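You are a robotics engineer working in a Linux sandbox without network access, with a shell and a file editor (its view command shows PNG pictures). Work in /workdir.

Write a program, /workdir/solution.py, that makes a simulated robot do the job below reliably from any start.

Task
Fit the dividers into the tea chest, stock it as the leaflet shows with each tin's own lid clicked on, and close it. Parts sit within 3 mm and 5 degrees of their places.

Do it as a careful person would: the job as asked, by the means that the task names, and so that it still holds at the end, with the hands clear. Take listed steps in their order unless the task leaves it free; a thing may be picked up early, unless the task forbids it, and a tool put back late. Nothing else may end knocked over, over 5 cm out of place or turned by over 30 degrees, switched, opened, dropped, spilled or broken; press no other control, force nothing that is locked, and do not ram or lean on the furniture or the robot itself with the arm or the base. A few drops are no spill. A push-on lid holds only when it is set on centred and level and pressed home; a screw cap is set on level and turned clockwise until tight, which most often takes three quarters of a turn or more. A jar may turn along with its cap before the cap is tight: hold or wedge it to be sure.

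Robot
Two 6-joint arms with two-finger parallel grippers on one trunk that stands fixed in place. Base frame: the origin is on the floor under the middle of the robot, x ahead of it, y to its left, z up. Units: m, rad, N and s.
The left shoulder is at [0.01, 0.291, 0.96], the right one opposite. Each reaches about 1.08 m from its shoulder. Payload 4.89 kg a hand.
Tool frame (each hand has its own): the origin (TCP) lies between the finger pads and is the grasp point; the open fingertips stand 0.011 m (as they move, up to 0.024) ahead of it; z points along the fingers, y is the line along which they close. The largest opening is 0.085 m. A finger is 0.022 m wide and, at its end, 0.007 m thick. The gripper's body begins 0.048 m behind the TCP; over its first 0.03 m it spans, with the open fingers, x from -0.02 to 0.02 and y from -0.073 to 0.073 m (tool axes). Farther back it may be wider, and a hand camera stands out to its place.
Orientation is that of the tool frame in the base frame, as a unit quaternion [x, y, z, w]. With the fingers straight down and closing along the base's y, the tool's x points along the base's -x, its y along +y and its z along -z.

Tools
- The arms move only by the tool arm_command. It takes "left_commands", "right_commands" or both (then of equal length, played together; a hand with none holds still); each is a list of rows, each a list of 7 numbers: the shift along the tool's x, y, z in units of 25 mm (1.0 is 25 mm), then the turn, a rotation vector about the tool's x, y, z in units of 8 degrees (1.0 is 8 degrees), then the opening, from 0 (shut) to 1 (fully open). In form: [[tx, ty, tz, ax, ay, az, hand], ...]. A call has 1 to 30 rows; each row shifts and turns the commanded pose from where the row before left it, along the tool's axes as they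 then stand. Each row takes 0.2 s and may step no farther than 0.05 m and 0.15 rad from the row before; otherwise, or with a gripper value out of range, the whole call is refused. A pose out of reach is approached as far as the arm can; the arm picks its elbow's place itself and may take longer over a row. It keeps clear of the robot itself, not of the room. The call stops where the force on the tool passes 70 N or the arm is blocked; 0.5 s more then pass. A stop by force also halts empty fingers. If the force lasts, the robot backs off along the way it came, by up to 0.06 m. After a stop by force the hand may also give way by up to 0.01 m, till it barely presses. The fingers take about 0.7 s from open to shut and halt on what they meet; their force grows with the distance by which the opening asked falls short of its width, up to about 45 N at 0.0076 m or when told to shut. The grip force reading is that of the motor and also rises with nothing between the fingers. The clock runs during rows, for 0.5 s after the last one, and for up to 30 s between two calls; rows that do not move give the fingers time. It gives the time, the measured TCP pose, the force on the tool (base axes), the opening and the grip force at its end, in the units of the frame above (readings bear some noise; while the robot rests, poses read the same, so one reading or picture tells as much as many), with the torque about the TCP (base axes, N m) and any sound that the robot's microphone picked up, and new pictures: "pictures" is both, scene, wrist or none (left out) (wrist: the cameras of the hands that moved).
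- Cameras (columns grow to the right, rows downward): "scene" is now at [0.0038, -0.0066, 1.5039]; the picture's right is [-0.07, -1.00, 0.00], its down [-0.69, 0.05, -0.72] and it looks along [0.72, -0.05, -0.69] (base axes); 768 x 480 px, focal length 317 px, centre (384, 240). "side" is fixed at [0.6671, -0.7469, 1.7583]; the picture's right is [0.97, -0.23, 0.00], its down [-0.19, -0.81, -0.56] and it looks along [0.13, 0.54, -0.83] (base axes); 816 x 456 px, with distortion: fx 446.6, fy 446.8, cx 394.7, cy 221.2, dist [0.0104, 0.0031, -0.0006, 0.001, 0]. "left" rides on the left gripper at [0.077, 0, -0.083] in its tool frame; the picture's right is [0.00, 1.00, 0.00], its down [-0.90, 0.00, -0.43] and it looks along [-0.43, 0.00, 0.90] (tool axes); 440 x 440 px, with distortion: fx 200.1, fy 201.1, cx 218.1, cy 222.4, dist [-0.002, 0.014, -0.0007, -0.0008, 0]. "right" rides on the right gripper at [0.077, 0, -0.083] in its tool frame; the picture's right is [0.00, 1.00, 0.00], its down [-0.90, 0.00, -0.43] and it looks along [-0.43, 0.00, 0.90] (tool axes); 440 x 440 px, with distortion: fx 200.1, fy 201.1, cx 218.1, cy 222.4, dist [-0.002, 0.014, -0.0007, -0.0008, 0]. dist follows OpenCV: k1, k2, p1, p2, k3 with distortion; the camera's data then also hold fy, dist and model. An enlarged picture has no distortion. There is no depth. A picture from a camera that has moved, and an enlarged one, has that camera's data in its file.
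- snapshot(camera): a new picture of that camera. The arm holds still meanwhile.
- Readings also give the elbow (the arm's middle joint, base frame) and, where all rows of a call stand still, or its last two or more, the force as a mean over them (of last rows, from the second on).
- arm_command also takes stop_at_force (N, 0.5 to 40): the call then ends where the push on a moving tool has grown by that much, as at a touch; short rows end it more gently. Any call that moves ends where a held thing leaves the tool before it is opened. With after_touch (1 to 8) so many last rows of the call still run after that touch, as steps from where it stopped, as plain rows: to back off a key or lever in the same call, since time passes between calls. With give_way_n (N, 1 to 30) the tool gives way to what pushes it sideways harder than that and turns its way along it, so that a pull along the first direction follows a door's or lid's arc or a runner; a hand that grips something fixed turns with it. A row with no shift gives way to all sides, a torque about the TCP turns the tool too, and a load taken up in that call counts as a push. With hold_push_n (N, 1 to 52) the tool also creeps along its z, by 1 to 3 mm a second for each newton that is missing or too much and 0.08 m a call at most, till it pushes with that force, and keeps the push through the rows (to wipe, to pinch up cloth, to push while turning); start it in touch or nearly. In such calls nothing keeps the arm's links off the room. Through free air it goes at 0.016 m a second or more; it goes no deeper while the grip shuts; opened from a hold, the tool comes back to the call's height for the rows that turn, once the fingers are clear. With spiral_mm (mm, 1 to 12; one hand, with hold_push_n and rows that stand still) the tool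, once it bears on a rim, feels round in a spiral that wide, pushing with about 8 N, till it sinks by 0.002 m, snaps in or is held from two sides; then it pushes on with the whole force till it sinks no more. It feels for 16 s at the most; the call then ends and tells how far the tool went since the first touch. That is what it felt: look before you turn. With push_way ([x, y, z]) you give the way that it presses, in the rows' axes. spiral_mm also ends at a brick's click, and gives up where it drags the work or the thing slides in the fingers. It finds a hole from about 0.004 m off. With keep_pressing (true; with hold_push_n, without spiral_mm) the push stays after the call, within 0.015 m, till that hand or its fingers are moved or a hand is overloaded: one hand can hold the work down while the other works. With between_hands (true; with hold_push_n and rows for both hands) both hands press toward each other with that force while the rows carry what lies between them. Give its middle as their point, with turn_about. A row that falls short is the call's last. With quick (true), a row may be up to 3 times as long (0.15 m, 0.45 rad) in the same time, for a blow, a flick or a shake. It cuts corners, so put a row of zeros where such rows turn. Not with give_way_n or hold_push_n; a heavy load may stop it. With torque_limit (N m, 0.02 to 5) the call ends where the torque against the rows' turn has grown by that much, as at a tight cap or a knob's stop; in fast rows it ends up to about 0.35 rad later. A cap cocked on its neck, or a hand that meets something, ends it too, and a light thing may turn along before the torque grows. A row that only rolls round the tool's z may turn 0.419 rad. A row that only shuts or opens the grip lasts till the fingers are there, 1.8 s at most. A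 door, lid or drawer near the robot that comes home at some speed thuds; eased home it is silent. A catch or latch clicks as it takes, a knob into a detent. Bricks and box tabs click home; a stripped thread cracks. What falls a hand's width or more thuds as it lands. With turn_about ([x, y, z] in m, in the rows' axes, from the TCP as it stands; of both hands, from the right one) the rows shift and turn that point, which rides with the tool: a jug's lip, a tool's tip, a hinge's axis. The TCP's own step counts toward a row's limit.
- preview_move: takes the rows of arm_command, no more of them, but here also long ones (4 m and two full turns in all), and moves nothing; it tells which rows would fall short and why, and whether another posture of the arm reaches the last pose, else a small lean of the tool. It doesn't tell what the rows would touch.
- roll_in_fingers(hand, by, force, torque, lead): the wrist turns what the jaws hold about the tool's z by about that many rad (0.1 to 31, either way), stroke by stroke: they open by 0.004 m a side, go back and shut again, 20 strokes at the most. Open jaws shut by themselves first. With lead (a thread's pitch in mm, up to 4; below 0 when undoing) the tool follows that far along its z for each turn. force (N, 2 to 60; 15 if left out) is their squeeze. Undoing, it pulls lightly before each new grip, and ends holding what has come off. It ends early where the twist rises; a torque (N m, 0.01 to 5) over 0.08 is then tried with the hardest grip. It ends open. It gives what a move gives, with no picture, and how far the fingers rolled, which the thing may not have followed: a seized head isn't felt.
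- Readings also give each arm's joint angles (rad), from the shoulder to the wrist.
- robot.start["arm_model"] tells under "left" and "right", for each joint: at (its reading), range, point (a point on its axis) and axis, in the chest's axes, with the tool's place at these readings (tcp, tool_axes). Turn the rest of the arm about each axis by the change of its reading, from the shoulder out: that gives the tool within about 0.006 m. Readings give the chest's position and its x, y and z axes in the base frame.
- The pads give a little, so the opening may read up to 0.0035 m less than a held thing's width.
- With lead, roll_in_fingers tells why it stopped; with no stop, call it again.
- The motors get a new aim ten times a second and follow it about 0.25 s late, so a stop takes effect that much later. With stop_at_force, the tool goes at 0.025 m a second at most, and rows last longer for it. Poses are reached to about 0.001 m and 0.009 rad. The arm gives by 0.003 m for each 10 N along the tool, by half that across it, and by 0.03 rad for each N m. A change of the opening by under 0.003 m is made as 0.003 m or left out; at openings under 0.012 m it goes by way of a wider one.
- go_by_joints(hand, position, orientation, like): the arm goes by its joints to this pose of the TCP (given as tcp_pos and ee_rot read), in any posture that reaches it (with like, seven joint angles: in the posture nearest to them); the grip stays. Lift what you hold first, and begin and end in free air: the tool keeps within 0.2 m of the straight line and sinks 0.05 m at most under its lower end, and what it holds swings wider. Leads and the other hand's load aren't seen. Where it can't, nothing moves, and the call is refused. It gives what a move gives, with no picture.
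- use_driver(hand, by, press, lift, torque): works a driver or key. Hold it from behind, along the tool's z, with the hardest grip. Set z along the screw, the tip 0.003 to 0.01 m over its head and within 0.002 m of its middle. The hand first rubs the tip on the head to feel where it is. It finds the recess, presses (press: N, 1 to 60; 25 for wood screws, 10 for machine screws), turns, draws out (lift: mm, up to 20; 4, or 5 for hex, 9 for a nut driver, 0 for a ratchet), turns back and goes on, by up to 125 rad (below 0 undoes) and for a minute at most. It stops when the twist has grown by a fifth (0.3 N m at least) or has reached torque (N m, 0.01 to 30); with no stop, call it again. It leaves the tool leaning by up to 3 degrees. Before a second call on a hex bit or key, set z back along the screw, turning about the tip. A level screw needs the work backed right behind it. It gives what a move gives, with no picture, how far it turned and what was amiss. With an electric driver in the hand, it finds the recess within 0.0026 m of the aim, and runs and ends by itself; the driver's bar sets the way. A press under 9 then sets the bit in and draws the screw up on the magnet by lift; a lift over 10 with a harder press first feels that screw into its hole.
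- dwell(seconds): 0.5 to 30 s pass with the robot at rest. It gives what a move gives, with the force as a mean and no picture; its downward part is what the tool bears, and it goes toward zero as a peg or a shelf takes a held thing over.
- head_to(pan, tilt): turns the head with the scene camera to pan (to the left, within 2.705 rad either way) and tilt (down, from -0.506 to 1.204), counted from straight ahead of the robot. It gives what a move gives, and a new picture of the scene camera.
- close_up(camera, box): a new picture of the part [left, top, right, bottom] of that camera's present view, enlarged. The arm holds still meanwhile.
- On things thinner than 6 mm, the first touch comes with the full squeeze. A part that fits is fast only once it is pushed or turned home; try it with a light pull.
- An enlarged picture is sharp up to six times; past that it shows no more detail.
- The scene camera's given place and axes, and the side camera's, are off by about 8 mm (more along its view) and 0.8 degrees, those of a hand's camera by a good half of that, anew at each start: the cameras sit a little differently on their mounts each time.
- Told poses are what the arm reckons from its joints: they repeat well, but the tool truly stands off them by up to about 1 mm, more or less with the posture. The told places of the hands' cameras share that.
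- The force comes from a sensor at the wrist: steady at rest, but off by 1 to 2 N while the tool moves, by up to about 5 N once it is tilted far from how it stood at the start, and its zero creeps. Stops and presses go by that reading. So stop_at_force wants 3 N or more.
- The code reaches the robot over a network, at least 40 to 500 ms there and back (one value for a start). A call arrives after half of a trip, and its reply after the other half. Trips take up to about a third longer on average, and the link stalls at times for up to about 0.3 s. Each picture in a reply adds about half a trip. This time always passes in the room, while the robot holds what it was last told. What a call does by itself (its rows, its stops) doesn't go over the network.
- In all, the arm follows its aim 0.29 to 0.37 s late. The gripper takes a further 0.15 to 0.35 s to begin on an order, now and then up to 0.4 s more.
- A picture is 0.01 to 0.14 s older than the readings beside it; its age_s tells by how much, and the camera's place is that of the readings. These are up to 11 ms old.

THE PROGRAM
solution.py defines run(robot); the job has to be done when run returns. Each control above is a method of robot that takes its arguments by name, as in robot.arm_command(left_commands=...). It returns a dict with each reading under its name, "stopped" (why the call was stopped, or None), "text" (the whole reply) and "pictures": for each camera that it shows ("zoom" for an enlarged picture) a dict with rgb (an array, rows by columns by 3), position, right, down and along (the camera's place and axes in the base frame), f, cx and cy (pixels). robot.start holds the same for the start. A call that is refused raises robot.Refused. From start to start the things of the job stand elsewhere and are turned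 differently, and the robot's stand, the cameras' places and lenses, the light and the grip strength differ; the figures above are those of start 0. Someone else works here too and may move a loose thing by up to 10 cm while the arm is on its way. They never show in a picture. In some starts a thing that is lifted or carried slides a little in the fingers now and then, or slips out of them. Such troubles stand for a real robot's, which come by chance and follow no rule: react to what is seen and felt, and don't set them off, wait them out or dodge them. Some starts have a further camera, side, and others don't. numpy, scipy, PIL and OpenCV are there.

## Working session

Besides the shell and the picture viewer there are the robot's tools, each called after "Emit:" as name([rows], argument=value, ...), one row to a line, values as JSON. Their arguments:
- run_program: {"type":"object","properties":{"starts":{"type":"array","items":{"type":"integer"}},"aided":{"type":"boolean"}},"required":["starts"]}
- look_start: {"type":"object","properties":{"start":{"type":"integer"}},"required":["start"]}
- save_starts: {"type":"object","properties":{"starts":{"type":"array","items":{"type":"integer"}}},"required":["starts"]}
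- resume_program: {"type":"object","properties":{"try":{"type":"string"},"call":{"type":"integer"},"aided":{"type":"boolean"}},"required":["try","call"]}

Start 0 reads:
t: 0.0
left_tcp_pos: [0.5544, 0.0832, 1.0516]
left_ee_rot: [0.0, 1.0, 0.0, 0.0]
left_wrist_force: [0.0, 0.0, 0.0]
left_wrist_torque: [0.0, 0.0, 0.0]
left_opening: 0.0852
left_grip_force: 0.0
left_joint angles: [0.372, 0.236, 0.0, 1.539, 1.775, 1.571, 0.372]
left_elbow: [0.1501, 0.3772, 1.3731]
right_tcp_pos: [0.5171, -0.3029, 1.054]
right_ee_rot: [0.0, 1.0, 0.0, 0.0]
right_wrist_force: [0.0, 0.0, 0.0]
right_wrist_torque: [0.0, 0.0, 0.0]
right_opening: 0.0852
right_grip_force: 0.1
right_joint angles: [-0.037, -0.07, 0.0, 1.868, 1.798, 1.571, -0.037]
right_elbow: [0.0309, -0.4119, 1.3839]
chest position: [-0.0001, 0.0001, 0.9599]
chest axes: [[1.0, 0.0, 0.0], [0.0, 1.0, 0.0], [0.0, 0.0, 1.0]]
head pan, tilt: [-0.073, 0.761]
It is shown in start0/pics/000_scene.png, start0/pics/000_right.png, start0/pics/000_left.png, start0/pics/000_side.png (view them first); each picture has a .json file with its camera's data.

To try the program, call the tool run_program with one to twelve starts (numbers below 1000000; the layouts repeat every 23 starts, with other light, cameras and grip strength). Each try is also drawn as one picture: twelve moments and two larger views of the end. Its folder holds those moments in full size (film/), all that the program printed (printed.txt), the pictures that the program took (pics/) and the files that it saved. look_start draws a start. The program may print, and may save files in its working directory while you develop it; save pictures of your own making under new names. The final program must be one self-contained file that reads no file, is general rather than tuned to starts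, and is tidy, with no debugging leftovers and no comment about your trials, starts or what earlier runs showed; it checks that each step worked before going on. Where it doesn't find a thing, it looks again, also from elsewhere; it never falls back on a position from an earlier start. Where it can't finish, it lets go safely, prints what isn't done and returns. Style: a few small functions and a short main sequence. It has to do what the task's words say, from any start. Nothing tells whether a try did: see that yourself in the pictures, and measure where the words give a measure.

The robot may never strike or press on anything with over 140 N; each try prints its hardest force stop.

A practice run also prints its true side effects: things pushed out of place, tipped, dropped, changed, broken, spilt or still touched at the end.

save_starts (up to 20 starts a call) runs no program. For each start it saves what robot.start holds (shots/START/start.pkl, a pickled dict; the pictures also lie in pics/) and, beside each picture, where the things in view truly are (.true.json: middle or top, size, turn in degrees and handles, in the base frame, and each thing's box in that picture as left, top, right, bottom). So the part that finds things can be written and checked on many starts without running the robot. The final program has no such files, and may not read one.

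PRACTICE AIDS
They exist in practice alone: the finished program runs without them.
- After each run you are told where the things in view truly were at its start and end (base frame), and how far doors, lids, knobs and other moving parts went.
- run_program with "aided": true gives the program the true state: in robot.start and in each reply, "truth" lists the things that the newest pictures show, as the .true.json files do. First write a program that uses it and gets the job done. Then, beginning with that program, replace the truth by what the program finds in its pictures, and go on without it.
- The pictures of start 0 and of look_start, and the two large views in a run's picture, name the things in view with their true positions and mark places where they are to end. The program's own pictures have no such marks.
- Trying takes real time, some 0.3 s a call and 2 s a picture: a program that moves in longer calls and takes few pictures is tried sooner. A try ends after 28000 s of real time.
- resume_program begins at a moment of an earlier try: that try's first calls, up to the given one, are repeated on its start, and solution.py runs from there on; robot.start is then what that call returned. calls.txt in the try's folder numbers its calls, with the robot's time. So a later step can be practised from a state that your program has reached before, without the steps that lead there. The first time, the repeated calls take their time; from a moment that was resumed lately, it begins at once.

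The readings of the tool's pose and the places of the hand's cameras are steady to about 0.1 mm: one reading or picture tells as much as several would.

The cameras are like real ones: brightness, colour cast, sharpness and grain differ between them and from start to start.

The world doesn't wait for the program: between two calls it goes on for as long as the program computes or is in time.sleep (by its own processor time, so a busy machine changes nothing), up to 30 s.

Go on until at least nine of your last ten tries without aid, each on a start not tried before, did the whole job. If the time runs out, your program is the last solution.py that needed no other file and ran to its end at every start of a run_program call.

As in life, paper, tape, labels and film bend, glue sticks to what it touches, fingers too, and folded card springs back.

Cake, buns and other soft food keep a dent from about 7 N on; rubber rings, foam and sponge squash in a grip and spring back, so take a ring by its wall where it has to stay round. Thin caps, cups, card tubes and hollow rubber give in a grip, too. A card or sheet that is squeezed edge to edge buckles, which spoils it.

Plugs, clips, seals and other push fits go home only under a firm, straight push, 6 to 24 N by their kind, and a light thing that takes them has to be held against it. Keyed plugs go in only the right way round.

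```bash
cd /workdir; ls -laR . | head -50; nproc; free -g; python3 -c "import numpy, scipy, cv2, PIL; print(numpy.__version__, scipy.__version__, cv2.__version__, PIL.__version__)"; python3 --version
```

```text
.:
total 16
drwxr-xr-x  4 agent agent 4096 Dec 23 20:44 .
drwxr-xr-x 22 root  root  4096 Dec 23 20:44 ..
drwxr-xr-x  2 agent agent 4096 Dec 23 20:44 pics
drwxr-xr-x  3 agent agent 4096 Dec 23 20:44 start0

./pics:
total 8
drwxr-xr-x 2 agent agent 4096 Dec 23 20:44 .
drwxr-xr-x 4 agent agent 4096 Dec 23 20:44 ..

./start0:
total 12
drwxr-xr-x 3 agent agent 4096 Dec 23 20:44 .
drwxr-xr-x 4 agent agent 4096 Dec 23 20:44 ..
drwxr-xr-x 2 agent agent 4096 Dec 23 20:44 pics

./start0/pics:
total 1584
drwxr-xr-x 2 agent agent   4096 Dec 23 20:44 .
drwxr-xr-x 3 agent agent   4096 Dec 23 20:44 ..
-rw-r--r-- 1 agent agent    274 Jan  1  1970 000_left.json
-rw-r--r-- 1 agent agent 256070 Jan  1  1970 000_left.png
-rw-r--r-- 1 agent agent    273 Jan  1  1970 000_right.json
-rw-r--r-- 1 agent agent 302573 Jan  1  1970 000_right.png
-rw-r--r-- 1 agent agent    200 Jan  1  1970 000_scene.json
-rw-r--r-- 1 agent agent 479905 Jan  1  1970 000_scene.png
-rw-r--r-- 1 agent agent    276 Jan  1  1970 000_side.json
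-rw-r--r-- 1 agent agent 549892 Jan  1  1970 000_side.png
2
               total        used        free      shared  buff/cache   available
Mem:               3           0           3           0           0           3
Swap:              0           0           0
2.3.5 1.16.1 4.12.0 12.3.0
Python 3.13.15
```

View /workdir/start0/pics/000_scene.png

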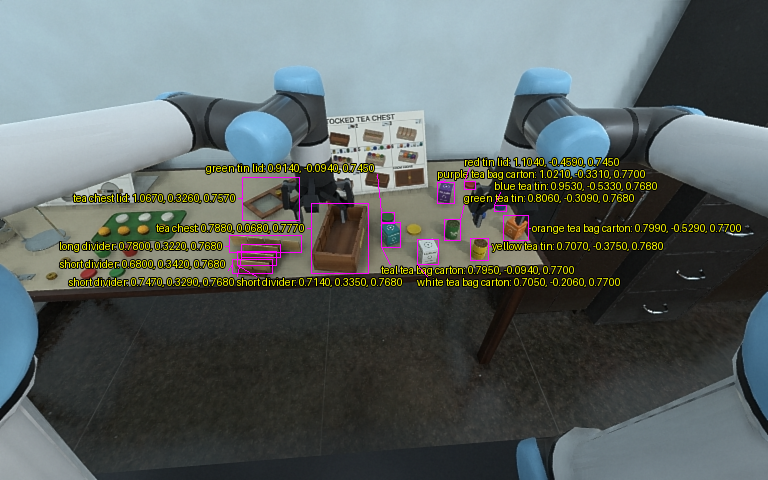

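View /workdir/start0/pics/000_right.png

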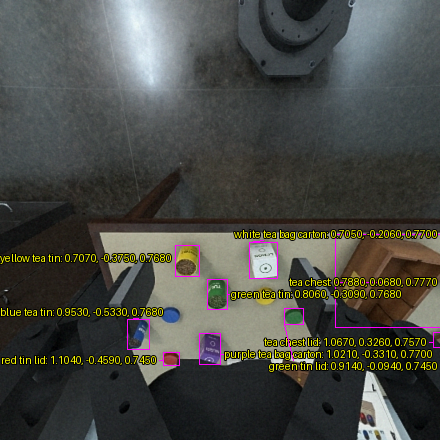

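View /workdir/start0/pics/000_left.png

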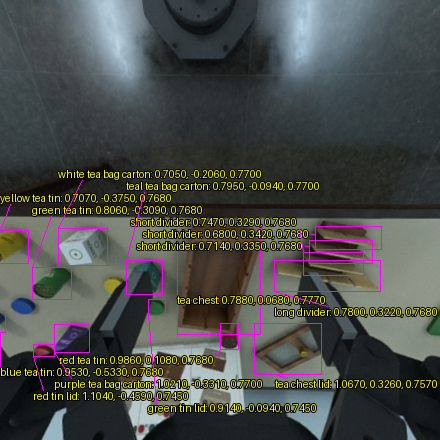

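View /workdir/start0/pics/000_side.png

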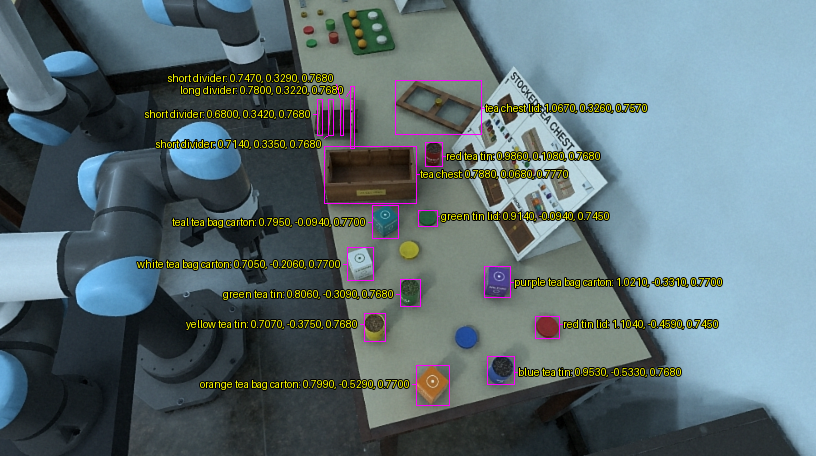

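Emit:
save_starts(starts=[0,1,2,3,4,5,6,7,8,9,10,11])

```text
shots/0: start.pkl, pics/000_scene.true.json, pics/000_right.true.json, pics/000_left.true.json, pics/000_side.true.json
shots/1: start.pkl, pics/000_scene.true.json, pics/000_right.true.json, pics/000_left.true.json, pics/000_side.true.json
shots/2: start.pkl, pics/000_scene.true.json, pics/000_right.true.json, pics/000_left.true.json, pics/000_side.true.json
shots/3: start.pkl, pics/000_scene.true.json, pics/000_right.true.json, pics/000_left.true.json, pics/000_side.true.json
shots/4: start.pkl, pics/000_scene.true.json, pics/000_right.true.json, pics/000_left.true.json, pics/000_side.true.json
shots/5: start.pkl, pics/000_scene.true.json, pics/000_right.true.json, pics/000_left.true.json, pics/000_side.true.json
shots/6: start.pkl, pics/000_scene.true.json, pics/000_right.true.json, pics/000_left.true.json, pics/000_side.true.json
shots/7: start.pkl, pics/000_scene.true.json, pics/000_right.true.json, pics/000_left.true.json, pics/000_side.true.json
shots/8: start.pkl, pics/000_scene.true.json, pics/000_right.true.json, pics/000_left.true.json, pics/000_side.true.json
shots/9: start.pkl, pics/000_scene.true.json, pics/000_right.true.json, pics/000_left.true.json, pics/000_side.true.json
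shots/10: start.pkl, pics/000_scene.true.json, pics/000_right.true.json, pics/000_left.true.json, pics/000_side.true.json
shots/11: start.pkl, pics/000_scene.true.json, pics/000_right.true.json, pics/000_left.true.json, pics/000_side.true.json
```

```bash
cd /workdir; cat start0/pics/*.json; ls -R shots | head -40
```

```text
{"position": [0.4777, 0.0835, 1.1346], "right": [-0.0003, 1.0, -0.0018], "down": [0.9026, 0.001, 0.4305], "along": [0.4305, -0.0015, -0.9026], "f": 200.1, "cx": 218.1, "cy": 222.4, "fy": 201.1, "dist": [-0.002, 0.014, -0.0007, -0.0008, 0], "model": "radial", "age_s": 0.125}{"position": [0.4396, -0.3015, 1.1372], "right": [-0.0003, 1.0, -0.0017], "down": [0.9024, 0.001, 0.431], "along": [0.431, -0.0013, -0.9024], "f": 200.1, "cx": 218.1, "cy": 222.4, "fy": 201.1, "dist": [-0.002, 0.014, -0.0007, -0.0008, 0], "model": "radial", "age_s": 0.102}{"position": [0.0038, -0.0066, 1.5039], "right": [-0.0734, -0.9973, 0.0], "down": [-0.6875, 0.0506, -0.7244], "along": [0.7224, -0.0532, -0.6894], "f": 317.3, "cx": 384.0, "cy": 240.0, "age_s": 0.117}{"position": [0.6671, -0.7469, 1.7583], "right": [0.9732, -0.2302, 0.0], "down": [-0.1908, -0.8066, -0.5595], "along": [0.1288, 0.5445, -0.8288], "f": 446.6, "cx": 394.7, "cy": 221.2, "fy": 446.8, "dist": [0.0104, 0.0031, -0.0006, 0.001, 0], "model": "radial", "age_s": 0.118}shots:
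0
1
10
11
2
3
4
5
6
7
8
9

shots/0:
pics
start.pkl

shots/0/pics:
000_left.json
000_left.png
000_left.true.json
000_right.json
000_right.png
000_right.true.json
000_scene.json
000_scene.png
000_scene.true.json
000_side.json
000_side.png
000_side.true.json

shots/1:
pics
start.pkl

shots/1/pics:
000_left.json
000_left.png
000_left.true.json
```

Emit:
save_starts(starts=[12,13,14,15,16,17,18,19,20,21,22])

```text
shots/12: start.pkl, pics/000_scene.true.json, pics/000_right.true.json, pics/000_left.true.json, pics/000_side.true.json
shots/13: start.pkl, pics/000_scene.true.json, pics/000_right.true.json, pics/000_left.true.json, pics/000_side.true.json
shots/14: start.pkl, pics/000_scene.true.json, pics/000_right.true.json, pics/000_left.true.json, pics/000_side.true.json
shots/15: start.pkl, pics/000_scene.true.json, pics/000_right.true.json, pics/000_left.true.json, pics/000_side.true.json
shots/16: start.pkl, pics/000_scene.true.json, pics/000_right.true.json, pics/000_left.true.json, pics/000_side.true.json
shots/17: start.pkl, pics/000_scene.true.json, pics/000_right.true.json, pics/000_left.true.json, pics/000_side.true.json
shots/18: start.pkl, pics/000_scene.true.json, pics/000_right.true.json, pics/000_left.true.json, pics/000_side.true.json
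shots/19: start.pkl, pics/000_scene.true.json, pics/000_right.true.json, pics/000_left.true.json, pics/000_side.true.json
shots/20: start.pkl, pics/000_scene.true.json, pics/000_right.true.json, pics/000_left.true.json, pics/000_side.true.json
shots/21: start.pkl, pics/000_scene.true.json, pics/000_right.true.json, pics/000_left.true.json, pics/000_side.true.json
shots/22: start.pkl, pics/000_scene.true.json, pics/000_right.true.json, pics/000_left.true.json, pics/000_side.true.json
```

```bash
cd /workdir; cat shots/0/pics/000_side.true.json; echo; python3 -c "
import pickle
s=pickle.load(open('shots/0/start.pkl','rb'))
for k,v in s.items():
    if k=='pictures':
        for c,p in v.items(): print(c,{a:(b if a!='rgb' else b.shape) for a,b in p.items()})
    else: print(k,':',v)
"
```

```text
{"time_s": 0.0, "things": [{"name": "tea chest", "centre": [0.788, 0.068, 0.777], "size": [0.25, 0.134, 0.074], "yaw": -10.0, "tilt": 0, "foot_top_z": [0.74, 0.814], "box": [324, 146, 416, 203]}, {"name": "long divider", "centre": [0.78, 0.322, 0.768], "size": [0.234, 0.004, 0.044], "yaw": -101.0, "tilt": 0, "foot_top_z": [0.746, 0.79], "box": [350, 86, 354, 148]}, {"name": "short divider", "centre": [0.68, 0.342, 0.768], "size": [0.118, 0.004, 0.044], "yaw": -101.0, "tilt": 0, "foot_top_z": [0.746, 0.79], "box": [317, 99, 322, 135]}, {"name": "short divider", "centre": [0.714, 0.335, 0.768], "size": [0.118, 0.004, 0.044], "yaw": -101.0, "tilt": 0, "foot_top_z": [0.746, 0.79], "box": [328, 99, 333, 135]}, {"name": "short divider", "centre": [0.747, 0.329, 0.768], "size": [0.118, 0.004, 0.044], "yaw": -101.0, "tilt": 0, "foot_top_z": [0.746, 0.79], "box": [340, 99, 343, 135]}, {"name": "red tea tin", "centre": [0.986, 0.108, 0.768], "size": [0.046, 0.046, 0.056], "yaw": 157.0, "tilt":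 0, "foot_top_z": [0.74, 0.796], "box": [425, 142, 442, 166]}, {"name": "green tea tin", "centre": [0.806, -0.309, 0.768], "size": [0.046, 0.046, 0.056], "yaw": -64.0, "tilt": 0, "foot_top_z": [0.74, 0.796], "box": [400, 279, 420, 306]}, {"name": "blue tea tin", "centre": [0.953, -0.533, 0.768], "size": [0.046, 0.046, 0.056], "yaw": -168.0, "tilt": 0, "foot_top_z": [0.74, 0.796], "box": [487, 356, 514, 384]}, {"name": "yellow tea tin", "centre": [0.707, -0.375, 0.768], "size": [0.046, 0.046, 0.056], "yaw": -111.0, "tilt": 0, "foot_top_z": [0.74, 0.796], "box": [364, 313, 385, 341]}, {"name": "teal tea bag carton", "centre": [0.795, -0.094, 0.77], "size": [0.049, 0.049, 0.06], "yaw": 114.0, "tilt": 0, "foot_top_z": [0.74, 0.8], "box": [372, 205, 398, 238]}, {"name": "white tea bag carton", "centre": [0.705, -0.206, 0.77], "size": [0.049, 0.049, 0.06], "yaw": -81.0, "tilt": 0, "foot_top_z": [0.74, 0.8], "box": [347, 247, 373, 280]}, {"name": "purple tea bag carton", "centre": [1.021, -0.331, 0.77], "size": [0.049, 0.049, 0.06], "yaw": -22.0, "tilt": 0, "foot_top_z": [0.74, 0.8], "box": [484, 266, 510, 297]}, {"name": "orange tea bag carton", "centre": [0.799, -0.529, 0.77], "size": [0.049, 0.049, 0.06], "yaw": -147.0, "tilt": 0, "foot_top_z": [0.74, 0.8], "box": [416, 365, 449, 405]}, {"name": "tea chest lid", "centre": [1.067, 0.326, 0.757], "size": [0.25, 0.134, 0.034], "yaw": 134.0, "tilt": 0, "foot_top_z": [0.74, 0.774], "box": [395, 80, 481, 134]}, {"name": "red tin lid", "centre": [1.104, -0.459, 0.745], "size": [0.052, 0.052, 0.011], "yaw": -172.0, "tilt": 0, "foot_top_z": [0.74, 0.751], "box": [535, 316, 559, 338]}, {"name": "green tin lid", "centre": [0.914, -0.094, 0.745], "size": [0.052, 0.052, 0.011], "yaw": 131.0, "tilt": 0, "foot_top_z": [0.74, 0.751], "box":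 [418, 210, 437, 226]}]}
stopped : None
text : t: 0.0
left_tcp_pos: [0.5544, 0.0832, 1.0516]
left_ee_rot: [0.0, 1.0, 0.0, 0.0]
left_wrist_force: [0.0, 0.0, 0.0]
left_wrist_torque: [0.0, 0.0, 0.0]
left_opening: 0.0852
left_grip_force: 0.0
left_joint angles: [0.372, 0.236, 0.0, 1.539, 1.775, 1.571, 0.372]
left_elbow: [0.1501, 0.3772, 1.3731]
right_tcp_pos: [0.5171, -0.3029, 1.054]
right_ee_rot: [0.0, 1.0, 0.0, 0.0]
right_wrist_force: [0.0, 0.0, 0.0]
right_wrist_torque: [0.0, 0.0, 0.0]
right_opening: 0.0852
right_grip_force: 0.1
right_joint angles: [-0.037, -0.07, 0.0, 1.868, 1.798, 1.571, -0.037]
right_elbow: [0.0309, -0.4119, 1.3839]
chest position: [-0.0001, 0.0001, 0.9599]
chest axes: [[1.0, 0.0, 0.0], [0.0, 1.0, 0.0], [0.0, 0.0, 1.0]]
head pan, tilt: [-0.073, 0.761]
t : 0.0
left_tcp_pos : [0.5544, 0.0832, 1.0516]
left_ee_rot : [0.0, 1.0, 0.0, 0.0]
left_wrist_force : [0.0, 0.0, 0.0]
left_wrist_torque : [0.0, 0.0, 0.0]
left_opening : 0.0852
left_grip_force : 0.0
left_joint angles : [0.372, 0.236, 0.0, 1.539, 1.775, 1.571, 0.372]
left_elbow : [0.1501, 0.3772, 1.3731]
right_tcp_pos : [0.5171, -0.3029, 1.054]
right_ee_rot : [0.0, 1.0, 0.0, 0.0]
right_wrist_force : [0.0, 0.0, 0.0]
right_wrist_torque : [0.0, 0.0, 0.0]
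right_opening : 0.0852
right_grip_force : 0.1
right_joint angles : [-0.037, -0.07, 0.0, 1.868, 1.798, 1.571, -0.037]
right_elbow : [0.0309, -0.4119, 1.3839]
chest position : [-0.0001, 0.0001, 0.9599]
chest axes : [[1.0, 0.0, 0.0], [0.0, 1.0, 0.0], [0.0, 0.0, 1.0]]
head pan, tilt : [-0.073, 0.761]
scene {'position': array([ 0.0038, -0.0066,  1.5039]), 'right': array([-0.0734, -0.9973,  0.    ]), 'down': array([-0.6875,  0.0506, -0.7244]), 'along': array([ 0.7224, -0.0532, -0.6894]), 'f': 317.3, 'cx': 384.0, 'cy': 240.0, 'age_s': 0.117, 'rgb': (480, 768, 3)}
right {'position': array([ 0.4396, -0.3015,  1.1372]), 'right': array([-3.0e-04,  1.0e+00, -1.7e-03]), 'down': array([0.9024, 0.001 , 0.431 ]), 'along': array([ 0.431 , -0.0013, -0.9024]), 'f': 200.1, 'cx': 218.1, 'cy': 222.4, 'fy': 201.1, 'dist': array([-0.002 ,  0.014 , -0.0007, -0.0008,  0.    ]), 'model': 'radial', 'age_s': 0.102, 'rgb': (440, 440, 3)}
left {'position': array([0.4777, 0.0835, 1.1346]), 'right': array([-3.0e-04,  1.0e+00, -1.8e-03]), 'down': array([0.9026, 0.001 , 0.4305]), 'along': array([ 0.4305, -0.0015, -0.9026]), 'f': 200.1, 'cx': 218.1, 'cy': 222.4, 'fy': 201.1, 'dist': array([-0.002 ,  0.014 , -0.0007, -0.0008,  0.    ]), 'model': 'radial', 'age_s': 0.125, 'rgb': (440, 440, 3)}
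side {'position': array([ 0.6671, -0.7469,  1.7583]), 'right': array([ 0.9732, -0.2302,  0.    ]), 'down': array([-0.1908, -0.8066, -0.5595]), 'along': array([ 0.1288,  0.5445, -0.8288]), 'f': 446.6, 'cx': 394.7, 'cy': 221.2, 'fy': 446.8, 'dist': array([ 0.0104,  0.0031, -0.0006,  0.001 ,  0.    ]), 'model': 'radial', 'age_s': 0.118, 'rgb': (456, 816, 3)}
arm_model : {'left': {'at': [0.37176, 0.23527, 0.0, 1.5399, 1.775, 1.5701, 0.37158], 'range': [[-2.96706, 2.96706], [-1.65806, 1.95477], [0.0, 0.0], [0.03491, 2.86234], [-1.15192, 4.76475], [-2.96706, 2.96706], [-3.05433, 3.05433]], 'point': [[0.06, 0.42, 0.0], [0.0099, 0.2914, 0.0], [0.0099, 0.2914, 0.0], [0.1497, 0.3775, 0.4133], [0.5074, 0.238, 0.3337], [0.4612, 0.1197, 0.3337], [0.5543, 0.0833, 0.2337]], 'axis': [[0.0, 0.0, -1.0], [0.3633, 0.9317, 0.0], [0.0, 0.0, 0.0], [0.3633, 0.9317, 0.0], [-0.3633, -0.9317, 0.0], [0.9317, -0.3633, -0.0001], [0.0004, 0.0006, 1.0]], 'slides': [False, False, False, False, False, False, False], 'tcp': [0.5543, 0.0832, 0.0917], 'tool_axes': [[-1.0, 0.0003, 0.0004], [0.0003, 1.0, -0.0006], [-0.0004, -0.0006, -1.0]]}, 'right': {'at': [-0.03683, -0.06964, 0.0, 1.86663, 1.79734, 1.57132, -0.03665], 'range': [[-2.96706, 2.96706], [-1.65806, 1.95477], [0.0, 0.0], [0.03491, 2.86234], [-1.15192, 4.76475], [-2.96706, 2.96706], [-3.05433, 3.05433]], 'point': [[0.06, -0.42, 0.0], [0.0651, -0.2821, 0.0], [0.0651, -0.2821, 0.0], [0.0307, -0.4119, 0.424], [0.4125, -0.426, 0.336], [0.4171, -0.299, 0.336], [0.5171, -0.3028, 0.236]], 'axis': [[0.0, 0.0, 1.0], [0.0367, 0.9993, 0.0], [0.0, 0.0, 0.0], [0.0367, 0.9993, 0.0], [-0.0367, -0.9993, 0.0], [-0.9993, 0.0367, -0.0002], [0.0002, -0.0006, -1.0]], 'slides': [False, False, False, False, False, False, False], 'tcp': [0.5171, -0.3029, 0.094], 'tool_axes':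 [[-1.0, 0.0002, -0.0002], [0.0002, 1.0, -0.0006], [0.0002, -0.0006, -1.0]]}}
```

```bash
cd /workdir; mkdir -p dev; cat > dev/truth.py <<'E'
import json,glob,pickle
def truth(s):
    T={}
    for f in sorted(glob.glob(f'/workdir/shots/{s}/pics/*.true.json')):
        for t in json.load(open(f))['things']:
            T[(t['name'],tuple(t['centre']))]=t
    return list(T.values())
if __name__=='__main__':
    for s in range(23):
        st=pickle.load(open(f'/workdir/shots/{s}/start.pkl','rb'))
        print('---',s,st['left_tcp_pos'],st['right_tcp_pos'],st['head pan, tilt'],st['chest position'], list(st['pictures']))
        for t in sorted(truth(s),key=lambda t:t['name'].split()[::-1]):
            print('  ',t['name'],t['centre'],t['size'],t['yaw'],t['foot_top_z'],{k:v for k,v in t.items() if k not in('name','centre','size','yaw','foot_top_z','box','tilt')})
E
python3 dev/truth.py | sed 's/ {}//' | head -130
```

```text
--- 0 [0.5544, 0.0832, 1.0516] [0.5171, -0.3029, 1.054] [-0.073, 0.761] [-0.0001, 0.0001, 0.9599] ['scene', 'right', 'left', 'side']
   orange tea bag carton [0.799, -0.529, 0.77] [0.049, 0.049, 0.06] -147.0 [0.74, 0.8]
   purple tea bag carton [1.021, -0.331, 0.77] [0.049, 0.049, 0.06] -22.0 [0.74, 0.8]
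   teal tea bag carton [0.795, -0.094, 0.77] [0.049, 0.049, 0.06] 114.0 [0.74, 0.8]
   white tea bag carton [0.705, -0.206, 0.77] [0.049, 0.049, 0.06] -81.0 [0.74, 0.8]
   tea chest [0.788, 0.068, 0.777] [0.25, 0.134, 0.074] -10.0 [0.74, 0.814]
   long divider [0.78, 0.322, 0.768] [0.234, 0.004, 0.044] -101.0 [0.746, 0.79]
   short divider [0.68, 0.342, 0.768] [0.118, 0.004, 0.044] -101.0 [0.746, 0.79]
   short divider [0.714, 0.335, 0.768] [0.118, 0.004, 0.044] -101.0 [0.746, 0.79]
   short divider [0.747, 0.329, 0.768] [0.118, 0.004, 0.044] -101.0 [0.746, 0.79]
   tea chest lid [1.067, 0.326, 0.757] [0.25, 0.134, 0.034] 134.0 [0.74, 0.774]
   green tin lid [0.914, -0.094, 0.745] [0.052, 0.052, 0.011] 131.0 [0.74, 0.751]
   red tin lid [1.104, -0.459, 0.745] [0.052, 0.052, 0.011] -172.0 [0.74, 0.751]
   blue tea tin [0.953, -0.533, 0.768] [0.046, 0.046, 0.056] -168.0 [0.74, 0.796]
   green tea tin [0.806, -0.309, 0.768] [0.046, 0.046, 0.056] -64.0 [0.74, 0.796]
   red tea tin [0.986, 0.108, 0.768] [0.046, 0.046, 0.056] 157.0 [0.74, 0.796]
   yellow tea tin [0.707, -0.375, 0.768] [0.046, 0.046, 0.056] -111.0 [0.74, 0.796]
--- 1 [0.4988, 0.2556, 1.106] [0.6331, -0.2069, 1.0025] [0.042, 0.7] [-0.0002, 0.0, 0.9601] ['scene', 'right', 'left', 'side']
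   orange tea bag carton [1.036, -0.227, 0.77] [0.049, 0.049, 0.06] -73.0 [0.74, 0.8]
   purple tea bag carton [0.727, 0.02, 0.77] [0.049, 0.049, 0.06] 109.0 [0.74, 0.8]
   teal tea bag carton [0.707, -0.068, 0.77] [0.049, 0.049, 0.06] -54.0 [0.74, 0.8]
   white tea bag carton [0.634, 0.122, 0.77] [0.049, 0.049, 0.06] -61.0 [0.74, 0.8]
   tea chest [0.873, 0.135, 0.777] [0.25, 0.134, 0.074] 78.0 [0.74, 0.814]
   long divider [0.75, 0.461, 0.768] [0.234, 0.004, 0.044] -99.0 [0.746, 0.79]
   short divider [0.65, 0.478, 0.768] [0.118, 0.004, 0.044] -99.0 [0.746, 0.79]
   short divider [0.683, 0.472, 0.768] [0.118, 0.004, 0.044] -99.0 [0.746, 0.79]
   short divider [0.717, 0.467, 0.768] [0.118, 0.004, 0.044] -99.0 [0.746, 0.79]
   tea chest lid [0.895, 0.439, 0.757] [0.25, 0.134, 0.034] -88.0 [0.74, 0.774]
   green tin lid [0.733, 0.177, 0.745] [0.052, 0.052, 0.011] 93.0 [0.74, 0.751]
   red tin lid [0.778, -0.261, 0.745] [0.052, 0.052, 0.011] 141.0 [0.74, 0.751]
   blue tea tin [0.618, -0.144, 0.768] [0.046, 0.046, 0.056] -84.0 [0.74, 0.796]
   green tea tin [1.022, -0.104, 0.768] [0.046, 0.046, 0.056] 112.0 [0.74, 0.796]
   red tea tin [0.714, 0.256, 0.768] [0.046, 0.046, 0.056] -137.0 [0.74, 0.796]
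   yellow tea tin [0.744, -0.162, 0.768] [0.046, 0.046, 0.056] 151.0 [0.74, 0.796]
--- 2 [0.5876, 0.2007, 1.0523] [0.5951, -0.3067, 1.0401] [0.026, 0.764] [-0.0, -0.0, 0.96] ['scene', 'right', 'left', 'side']
   orange tea bag carton [0.71, -0.447, 0.77] [0.049, 0.049, 0.06] -173.0 [0.74, 0.8]
   purple tea bag carton [0.769, -0.15, 0.77] [0.049, 0.049, 0.06] -54.0 [0.74, 0.8]
   teal tea bag carton [0.701, -0.311, 0.77] [0.049, 0.049, 0.06] -61.0 [0.74, 0.8]
   white tea bag carton [0.645, -0.21, 0.77] [0.049, 0.049, 0.06] -155.0 [0.74, 0.8]
   tea chest [0.736, 0.057, 0.777] [0.25, 0.134, 0.074] 138.0 [0.74, 0.814]
   long divider [0.724, 0.38, 0.768] [0.234, 0.004, 0.044] -90.0 [0.746, 0.79]
   short divider [0.622, 0.38, 0.768] [0.118, 0.004, 0.044] -90.0 [0.746, 0.79]
   short divider [0.656, 0.38, 0.768] [0.118, 0.004, 0.044] -90.0 [0.746, 0.79]
   short divider [0.69, 0.38, 0.768] [0.118, 0.004, 0.044] -90.0 [0.746, 0.79]
   tea chest lid [0.874, 0.447, 0.757] [0.25, 0.134, 0.034] -73.0 [0.74, 0.774]
   green tin lid [0.96, 0.121, 0.745] [0.052, 0.052, 0.011] -13.0 [0.74, 0.751]
   red tin lid [0.829, -0.474, 0.745] [0.052, 0.052, 0.011] 58.0 [0.74, 0.751]
   blue tea tin [0.868, -0.388, 0.768] [0.046, 0.046, 0.056] 11.0 [0.74, 0.796]
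   green tea tin [0.968, -0.044, 0.768] [0.046, 0.046, 0.056] -124.0 [0.74, 0.796]
   red tea tin [0.792, -0.286, 0.768] [0.046, 0.046, 0.056] 88.0 [0.74, 0.796]
   yellow tea tin [0.907, -0.149, 0.768] [0.046, 0.046, 0.056] 168.0 [0.74, 0.796]
--- 3 [0.6686, 0.3334, 1.0171] [0.6063, -0.1624, 1.0678] [0.082, 0.796] [0.0001, 0.0001, 0.9601] ['scene', 'right', 'left', 'side']
   orange tea bag carton [0.767, -0.087, 0.77] [0.049, 0.049, 0.06] 82.0 [0.74, 0.8]
   purple tea bag carton [0.819, -0.339, 0.77] [0.049, 0.049, 0.06] 55.0 [0.74, 0.8]
   teal tea bag carton [0.85, 0.027, 0.77] [0.049, 0.049, 0.06] 169.0 [0.74, 0.8]
   white tea bag carton [0.609, -0.119, 0.77] [0.049, 0.049, 0.06] 100.0 [0.74, 0.8]
   tea chest [0.741, 0.222, 0.777] [0.25, 0.134, 0.074] 82.0 [0.74, 0.814]
   long divider [0.775, 0.537, 0.768] [0.234, 0.004, 0.044] -90.0 [0.746, 0.79]
   short divider [0.673, 0.538, 0.768] [0.118, 0.004, 0.044] -90.0 [0.746, 0.79]
   short divider [0.707, 0.537, 0.768] [0.118, 0.004, 0.044] -90.0 [0.746, 0.79]
   short divider [0.741, 0.537, 0.768] [0.118, 0.004, 0.044] -90.0 [0.746, 0.79]
   tea chest lid [0.983, 0.546, 0.757] [0.25, 0.134, 0.034] 17.0 [0.74, 0.774]
   green tin lid [0.891, 0.241, 0.745] [0.052, 0.052, 0.011] 17.0 [0.74, 0.751]
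   red tin lid [0.992, -0.265, 0.745] [0.052, 0.052, 0.011] 76.0 [0.74, 0.751]
   blue tea tin [0.659, -0.3, 0.768] [0.046, 0.046, 0.056] 145.0 [0.74, 0.796]
   green tea tin [0.9, -0.154, 0.768] [0.046, 0.046, 0.056] -1.0 [0.74, 0.796]
   red tea tin [0.678, -0.019, 0.768] [0.046, 0.046, 0.056] 33.0 [0.74, 0.796]
   yellow tea tin [0.797, -0.213, 0.768] [0.046, 0.046, 0.056] 102.0 [0.74, 0.796]
--- 4 [0.5375, 0.1602, 1.0364] [0.5437, -0.3583, 1.0312] [-0.07, 0.719] [0.0001, 0.0001, 0.9601] ['scene', 'right', 'left', 'side']
   orange tea bag carton [0.731, -0.164, 0.77] [0.049, 0.049, 0.06] 23.0 [0.74, 0.8]
   purple tea bag carton [0.72, -0.256, 0.77] [0.049, 0.049, 0.06] -85.0 [0.74, 0.8]
   teal tea bag carton [0.908, -0.186, 0.77] [0.049, 0.049, 0.06] -67.0 [0.74, 0.8]
   white tea bag carton [1.025, -0.273, 0.77] [0.049, 0.049, 0.06] -22.0 [0.74, 0.8]
   tea chest [0.854, 0.027, 0.777] [0.25, 0.134, 0.074] -98.0 [0.74, 0.814]
   long divider [0.795, 0.342, 0.768] [0.234, 0.004, 0.044] -91.0 [0.746, 0.79]
   short divider [0.693, 0.344, 0.768] [0.118, 0.004, 0.044] -91.0 [0.746, 0.79]
   short divider [0.727, 0.344, 0.768] [0.118, 0.004, 0.044] -91.0 [0.746, 0.79]
   short divider [0.761, 0.343, 0.768] [0.118, 0.004, 0.044] -91.0 [0.746, 0.79]
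   tea chest lid [0.959, 0.43, 0.757] [0.25, 0.134, 0.034] 95.0 [0.74, 0.774]
   green tin lid [0.688, 0.067, 0.745] [0.052, 0.052, 0.011] 57.0 [0.74, 0.751]
   red tin lid [0.899, -0.268, 0.745] [0.052, 0.052, 0.011] 114.0 [0.74, 0.751]
   blue tea tin [0.878, -0.466, 0.768] [0.046, 0.046, 0.056] 4.0 [0.74, 0.796]
   green tea tin [0.806, -0.372, 0.768] [0.046, 0.046, 0.056] 163.0 [0.74, 0.796]
   red tea tin [0.636, -0.367, 0.768] [0.046, 0.046, 0.056] 73.0 [0.74, 0.796]
   yellow tea tin [0.708, -0.452, 0.768] [0.046, 0.046, 0.056] 24.0 [0.74, 0.796]
--- 5 [0.5797, 0.3018, 1.0095] [0.5433, -0.136, 1.0066] [0.105, 0.782] [0.0, -0.0002, 0.9598] ['scene', 'right', 'left', 'side']
   orange tea bag carton [0.627, -0.13, 0.77] [0.049, 0.049, 0.06] 144.0 [0.74, 0.8]
   purple tea bag carton [0.955, -0.196, 0.77] [0.049, 0.049, 0.06] 121.0 [0.74, 0.8]
   teal tea bag carton [0.921, 0.091, 0.77] [0.049, 0.049, 0.06] 25.0 [0.74, 0.8]
   white tea bag carton [0.717, -0.091, 0.77] [0.049, 0.049, 0.06] 179.0 [0.74, 0.8]
   tea chest [0.803, 0.196, 0.777] [0.25, 0.134, 0.074] -91.0 [0.74, 0.814]
   long divider [0.739, 0.469, 0.768] [0.234, 0.004, 0.044] -101.0 [0.746, 0.79]
   short divider [0.638, 0.488, 0.768] [0.118, 0.004, 0.044] -101.0 [0.746, 0.79]
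   short divider [0.672, 0.482, 0.768] [0.118, 0.004, 0.044] -101.0 [0.746, 0.79]
   short divider [0.705, 0.475, 0.768] [0.118, 0.004, 0.044] -101.0 [0.746, 0.79]
   tea chest lid [0.909, 0.486, 0.757] [0.25, 0.134, 0.034] -100.0 [0.74, 0.774]
   green tin lid [0.93, -0.005, 0.745] [0.052, 0.052, 0.011] -104.0 [0.74, 0.751]
   red tin lid [0.991, -0.287, 0.745] [0.052, 0.052, 0.011] -143.0 [0.74, 0.751]
   blue tea tin [0.77, -0.304, 0.768] [0.046, 0.046, 0.056] -65.0 [0.74, 0.796]
   green tea tin [0.786, 0.015, 0.768] [0.046, 0.046, 0.056] -126.0 [0.74, 0.796]
   red tea tin [0.654, 0.293, 0.768] [0.046, 0.046, 0.056] 131.0 [0.74, 0.796]
   yellow tea tin [0.659, -0.287, 0.768] [0.046, 0.046, 0.056] -106.0 [0.74, 0.796]
--- 6 [0.6269, 0.3055, 1.0798] [0.514, -0.2239, 1.0467] [-0.01, 0.794] [-0.0, -0.0, 0.9599] ['scene', 'right', 'left', 'side']
   orange tea bag carton [0.685, -0.41, 0.77] [0.049, 0.049, 0.06] -117.0 [0.74, 0.8]
   purple tea bag carton [0.7, -0.064, 0.77] [0.049, 0.049, 0.06] -8.0 [0.74, 0.8]
   teal tea bag carton [1.036, -0.107, 0.77] [0.049, 0.049, 0.06] -83.0 [0.74, 0.8]
   white tea bag carton [0.906, -0.303, 0.77] [0.049, 0.049, 0.06] 35.0 [0.74, 0.8]
   tea chest [0.837, 0.113, 0.777] [0.25, 0.134, 0.074] 148.0 [0.74, 0.814]
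   long divider [0.793, 0.427, 0.768] [0.234, 0.004, 0.044] -99.0 [0.746, 0.79]
   short divider [0.692, 0.443, 0.768] [0.118, 0.004, 0.044] -99.0 [0.746, 0.79]
   short divider [0.726, 0.438, 0.768] [0.118, 0.004, 0.044] -99.0 [0.746, 0.79]
   short divider [0.759, 0.432, 0.768] [0.118, 0.004, 0.044] -99.0 [0.746, 0.79]
   tea chest lid [0.932, 0.448, 0.757] [0.25, 0.134, 0.034] -76.0 [0.74, 0.774]
   green tin lid [0.704, -0.158, 0.745] [0.052, 0.052, 0.011] -68.0 [0.74, 0.751]
   red tin lid [0.945, -0.417, 0.745] [0.052, 0.052, 0.011] -54.0 [0.74, 0.751]
   blue tea tin [1.021, -0.185, 0.768] [0.046, 0.046, 0.056] -31.0 [0.74, 0.796]
   green tea tin [0.617, -0.25, 0.768] [0.046, 0.046, 0.056] -133.0 [0.74, 0.796]
   red tea tin [0.627, -0.132, 0.768] [0.046, 0.046, 0.056] -93.0 [0.74, 0.796]
   yellow tea tin [0.75, -0.264, 0.768] [0.046, 0.046, 0.056] 107.0 [0.74, 0.796]
--- 7 [0.5612, 0.3194, 1.1002] [0.696, -0.2727, 1.0139] [0.127, 0.768] [0.0001, -0.0, 0.9599] ['scene', 'right', 'left', 'side']
   orange tea bag carton [0.979, -0.093, 0.77] [0.049, 0.049, 0.06] -35.0 [0.74, 0.8]
   purple tea bag carton [0.731, -0.303, 0.77] [0.049, 0.049, 0.06] -8.0 [0.74, 0.8]
   teal tea bag carton [0.726, 0.014, 0.77] [0.049, 0.049, 0.06] 26.0 [0.74, 0.8]
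   white tea bag carton [0.684, -0.069, 0.77] [0.049, 0.049, 0.06] -60.0 [0.74, 0.8]
   tea chest [0.723, 0.16, 0.777] [0.25, 0.134, 0.074] 10.0 [0.74, 0.814]
   long divider [0.73, 0.485, 0.768] [0.234, 0.004, 0.044] -83.0 [0.746, 0.79]
   short divider [0.628, 0.473, 0.768] [0.118, 0.004, 0.044] -83.0 [0.746, 0.79]
   short divider [0.662, 0.477, 0.768] [0.118, 0.004, 0.044] -83.0 [0.746, 0.79]
   short divider [0.696, 0.481, 0.768] [0.118, 0.004, 0.044] -83.0 [0.746, 0.79]
   tea chest lid [0.876, 0.444, 0.757] [0.25, 0.134, 0.034] -91.0 [0.74, 0.774]Traceback (most recent call last):
  File "/workdir/dev/truth.py", line 13, in <module>
    print('  ',t['name'],t['centre'],t['size'],t['yaw'],t['foot_top_z'],{k:v for k,v in t.items() if k not in('name','centre','size','yaw','foot_top_z','box','tilt')})
    ~~~~~^^^^^^^^^^^^^^^^^^^^^^^^^^^^^^^^^^^^^^^^^^^^^^^^^^^^^^^^^^^^^^^^^^^^^^^^^^^^^^^^^^^^^^^^^^^^^^^^^^^^^^^^^^^^^^^^^^^^^^^^^^^^^^^^^^^^^^^^^^^^^^^^^^^^^^^^^^^^^^
BrokenPipeError: [Errno 32] Broken pipe
```

```bash
cd /workdir; python3 -c "
from PIL import Image
import pickle
for g in range(2):
    W=Image.new('RGB',(816*2,456*3))
    for i in range(6):
        st=pickle.load(open(f'shots/{g*6+i}/start.pkl','rb'))
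        W.paste(Image.fromarray(st['pictures']['side']['rgb']),((i%2)*816,(i//2)*456))
    W.save(f'dev/side{g}.png')
"
```

```text
(no output)
```

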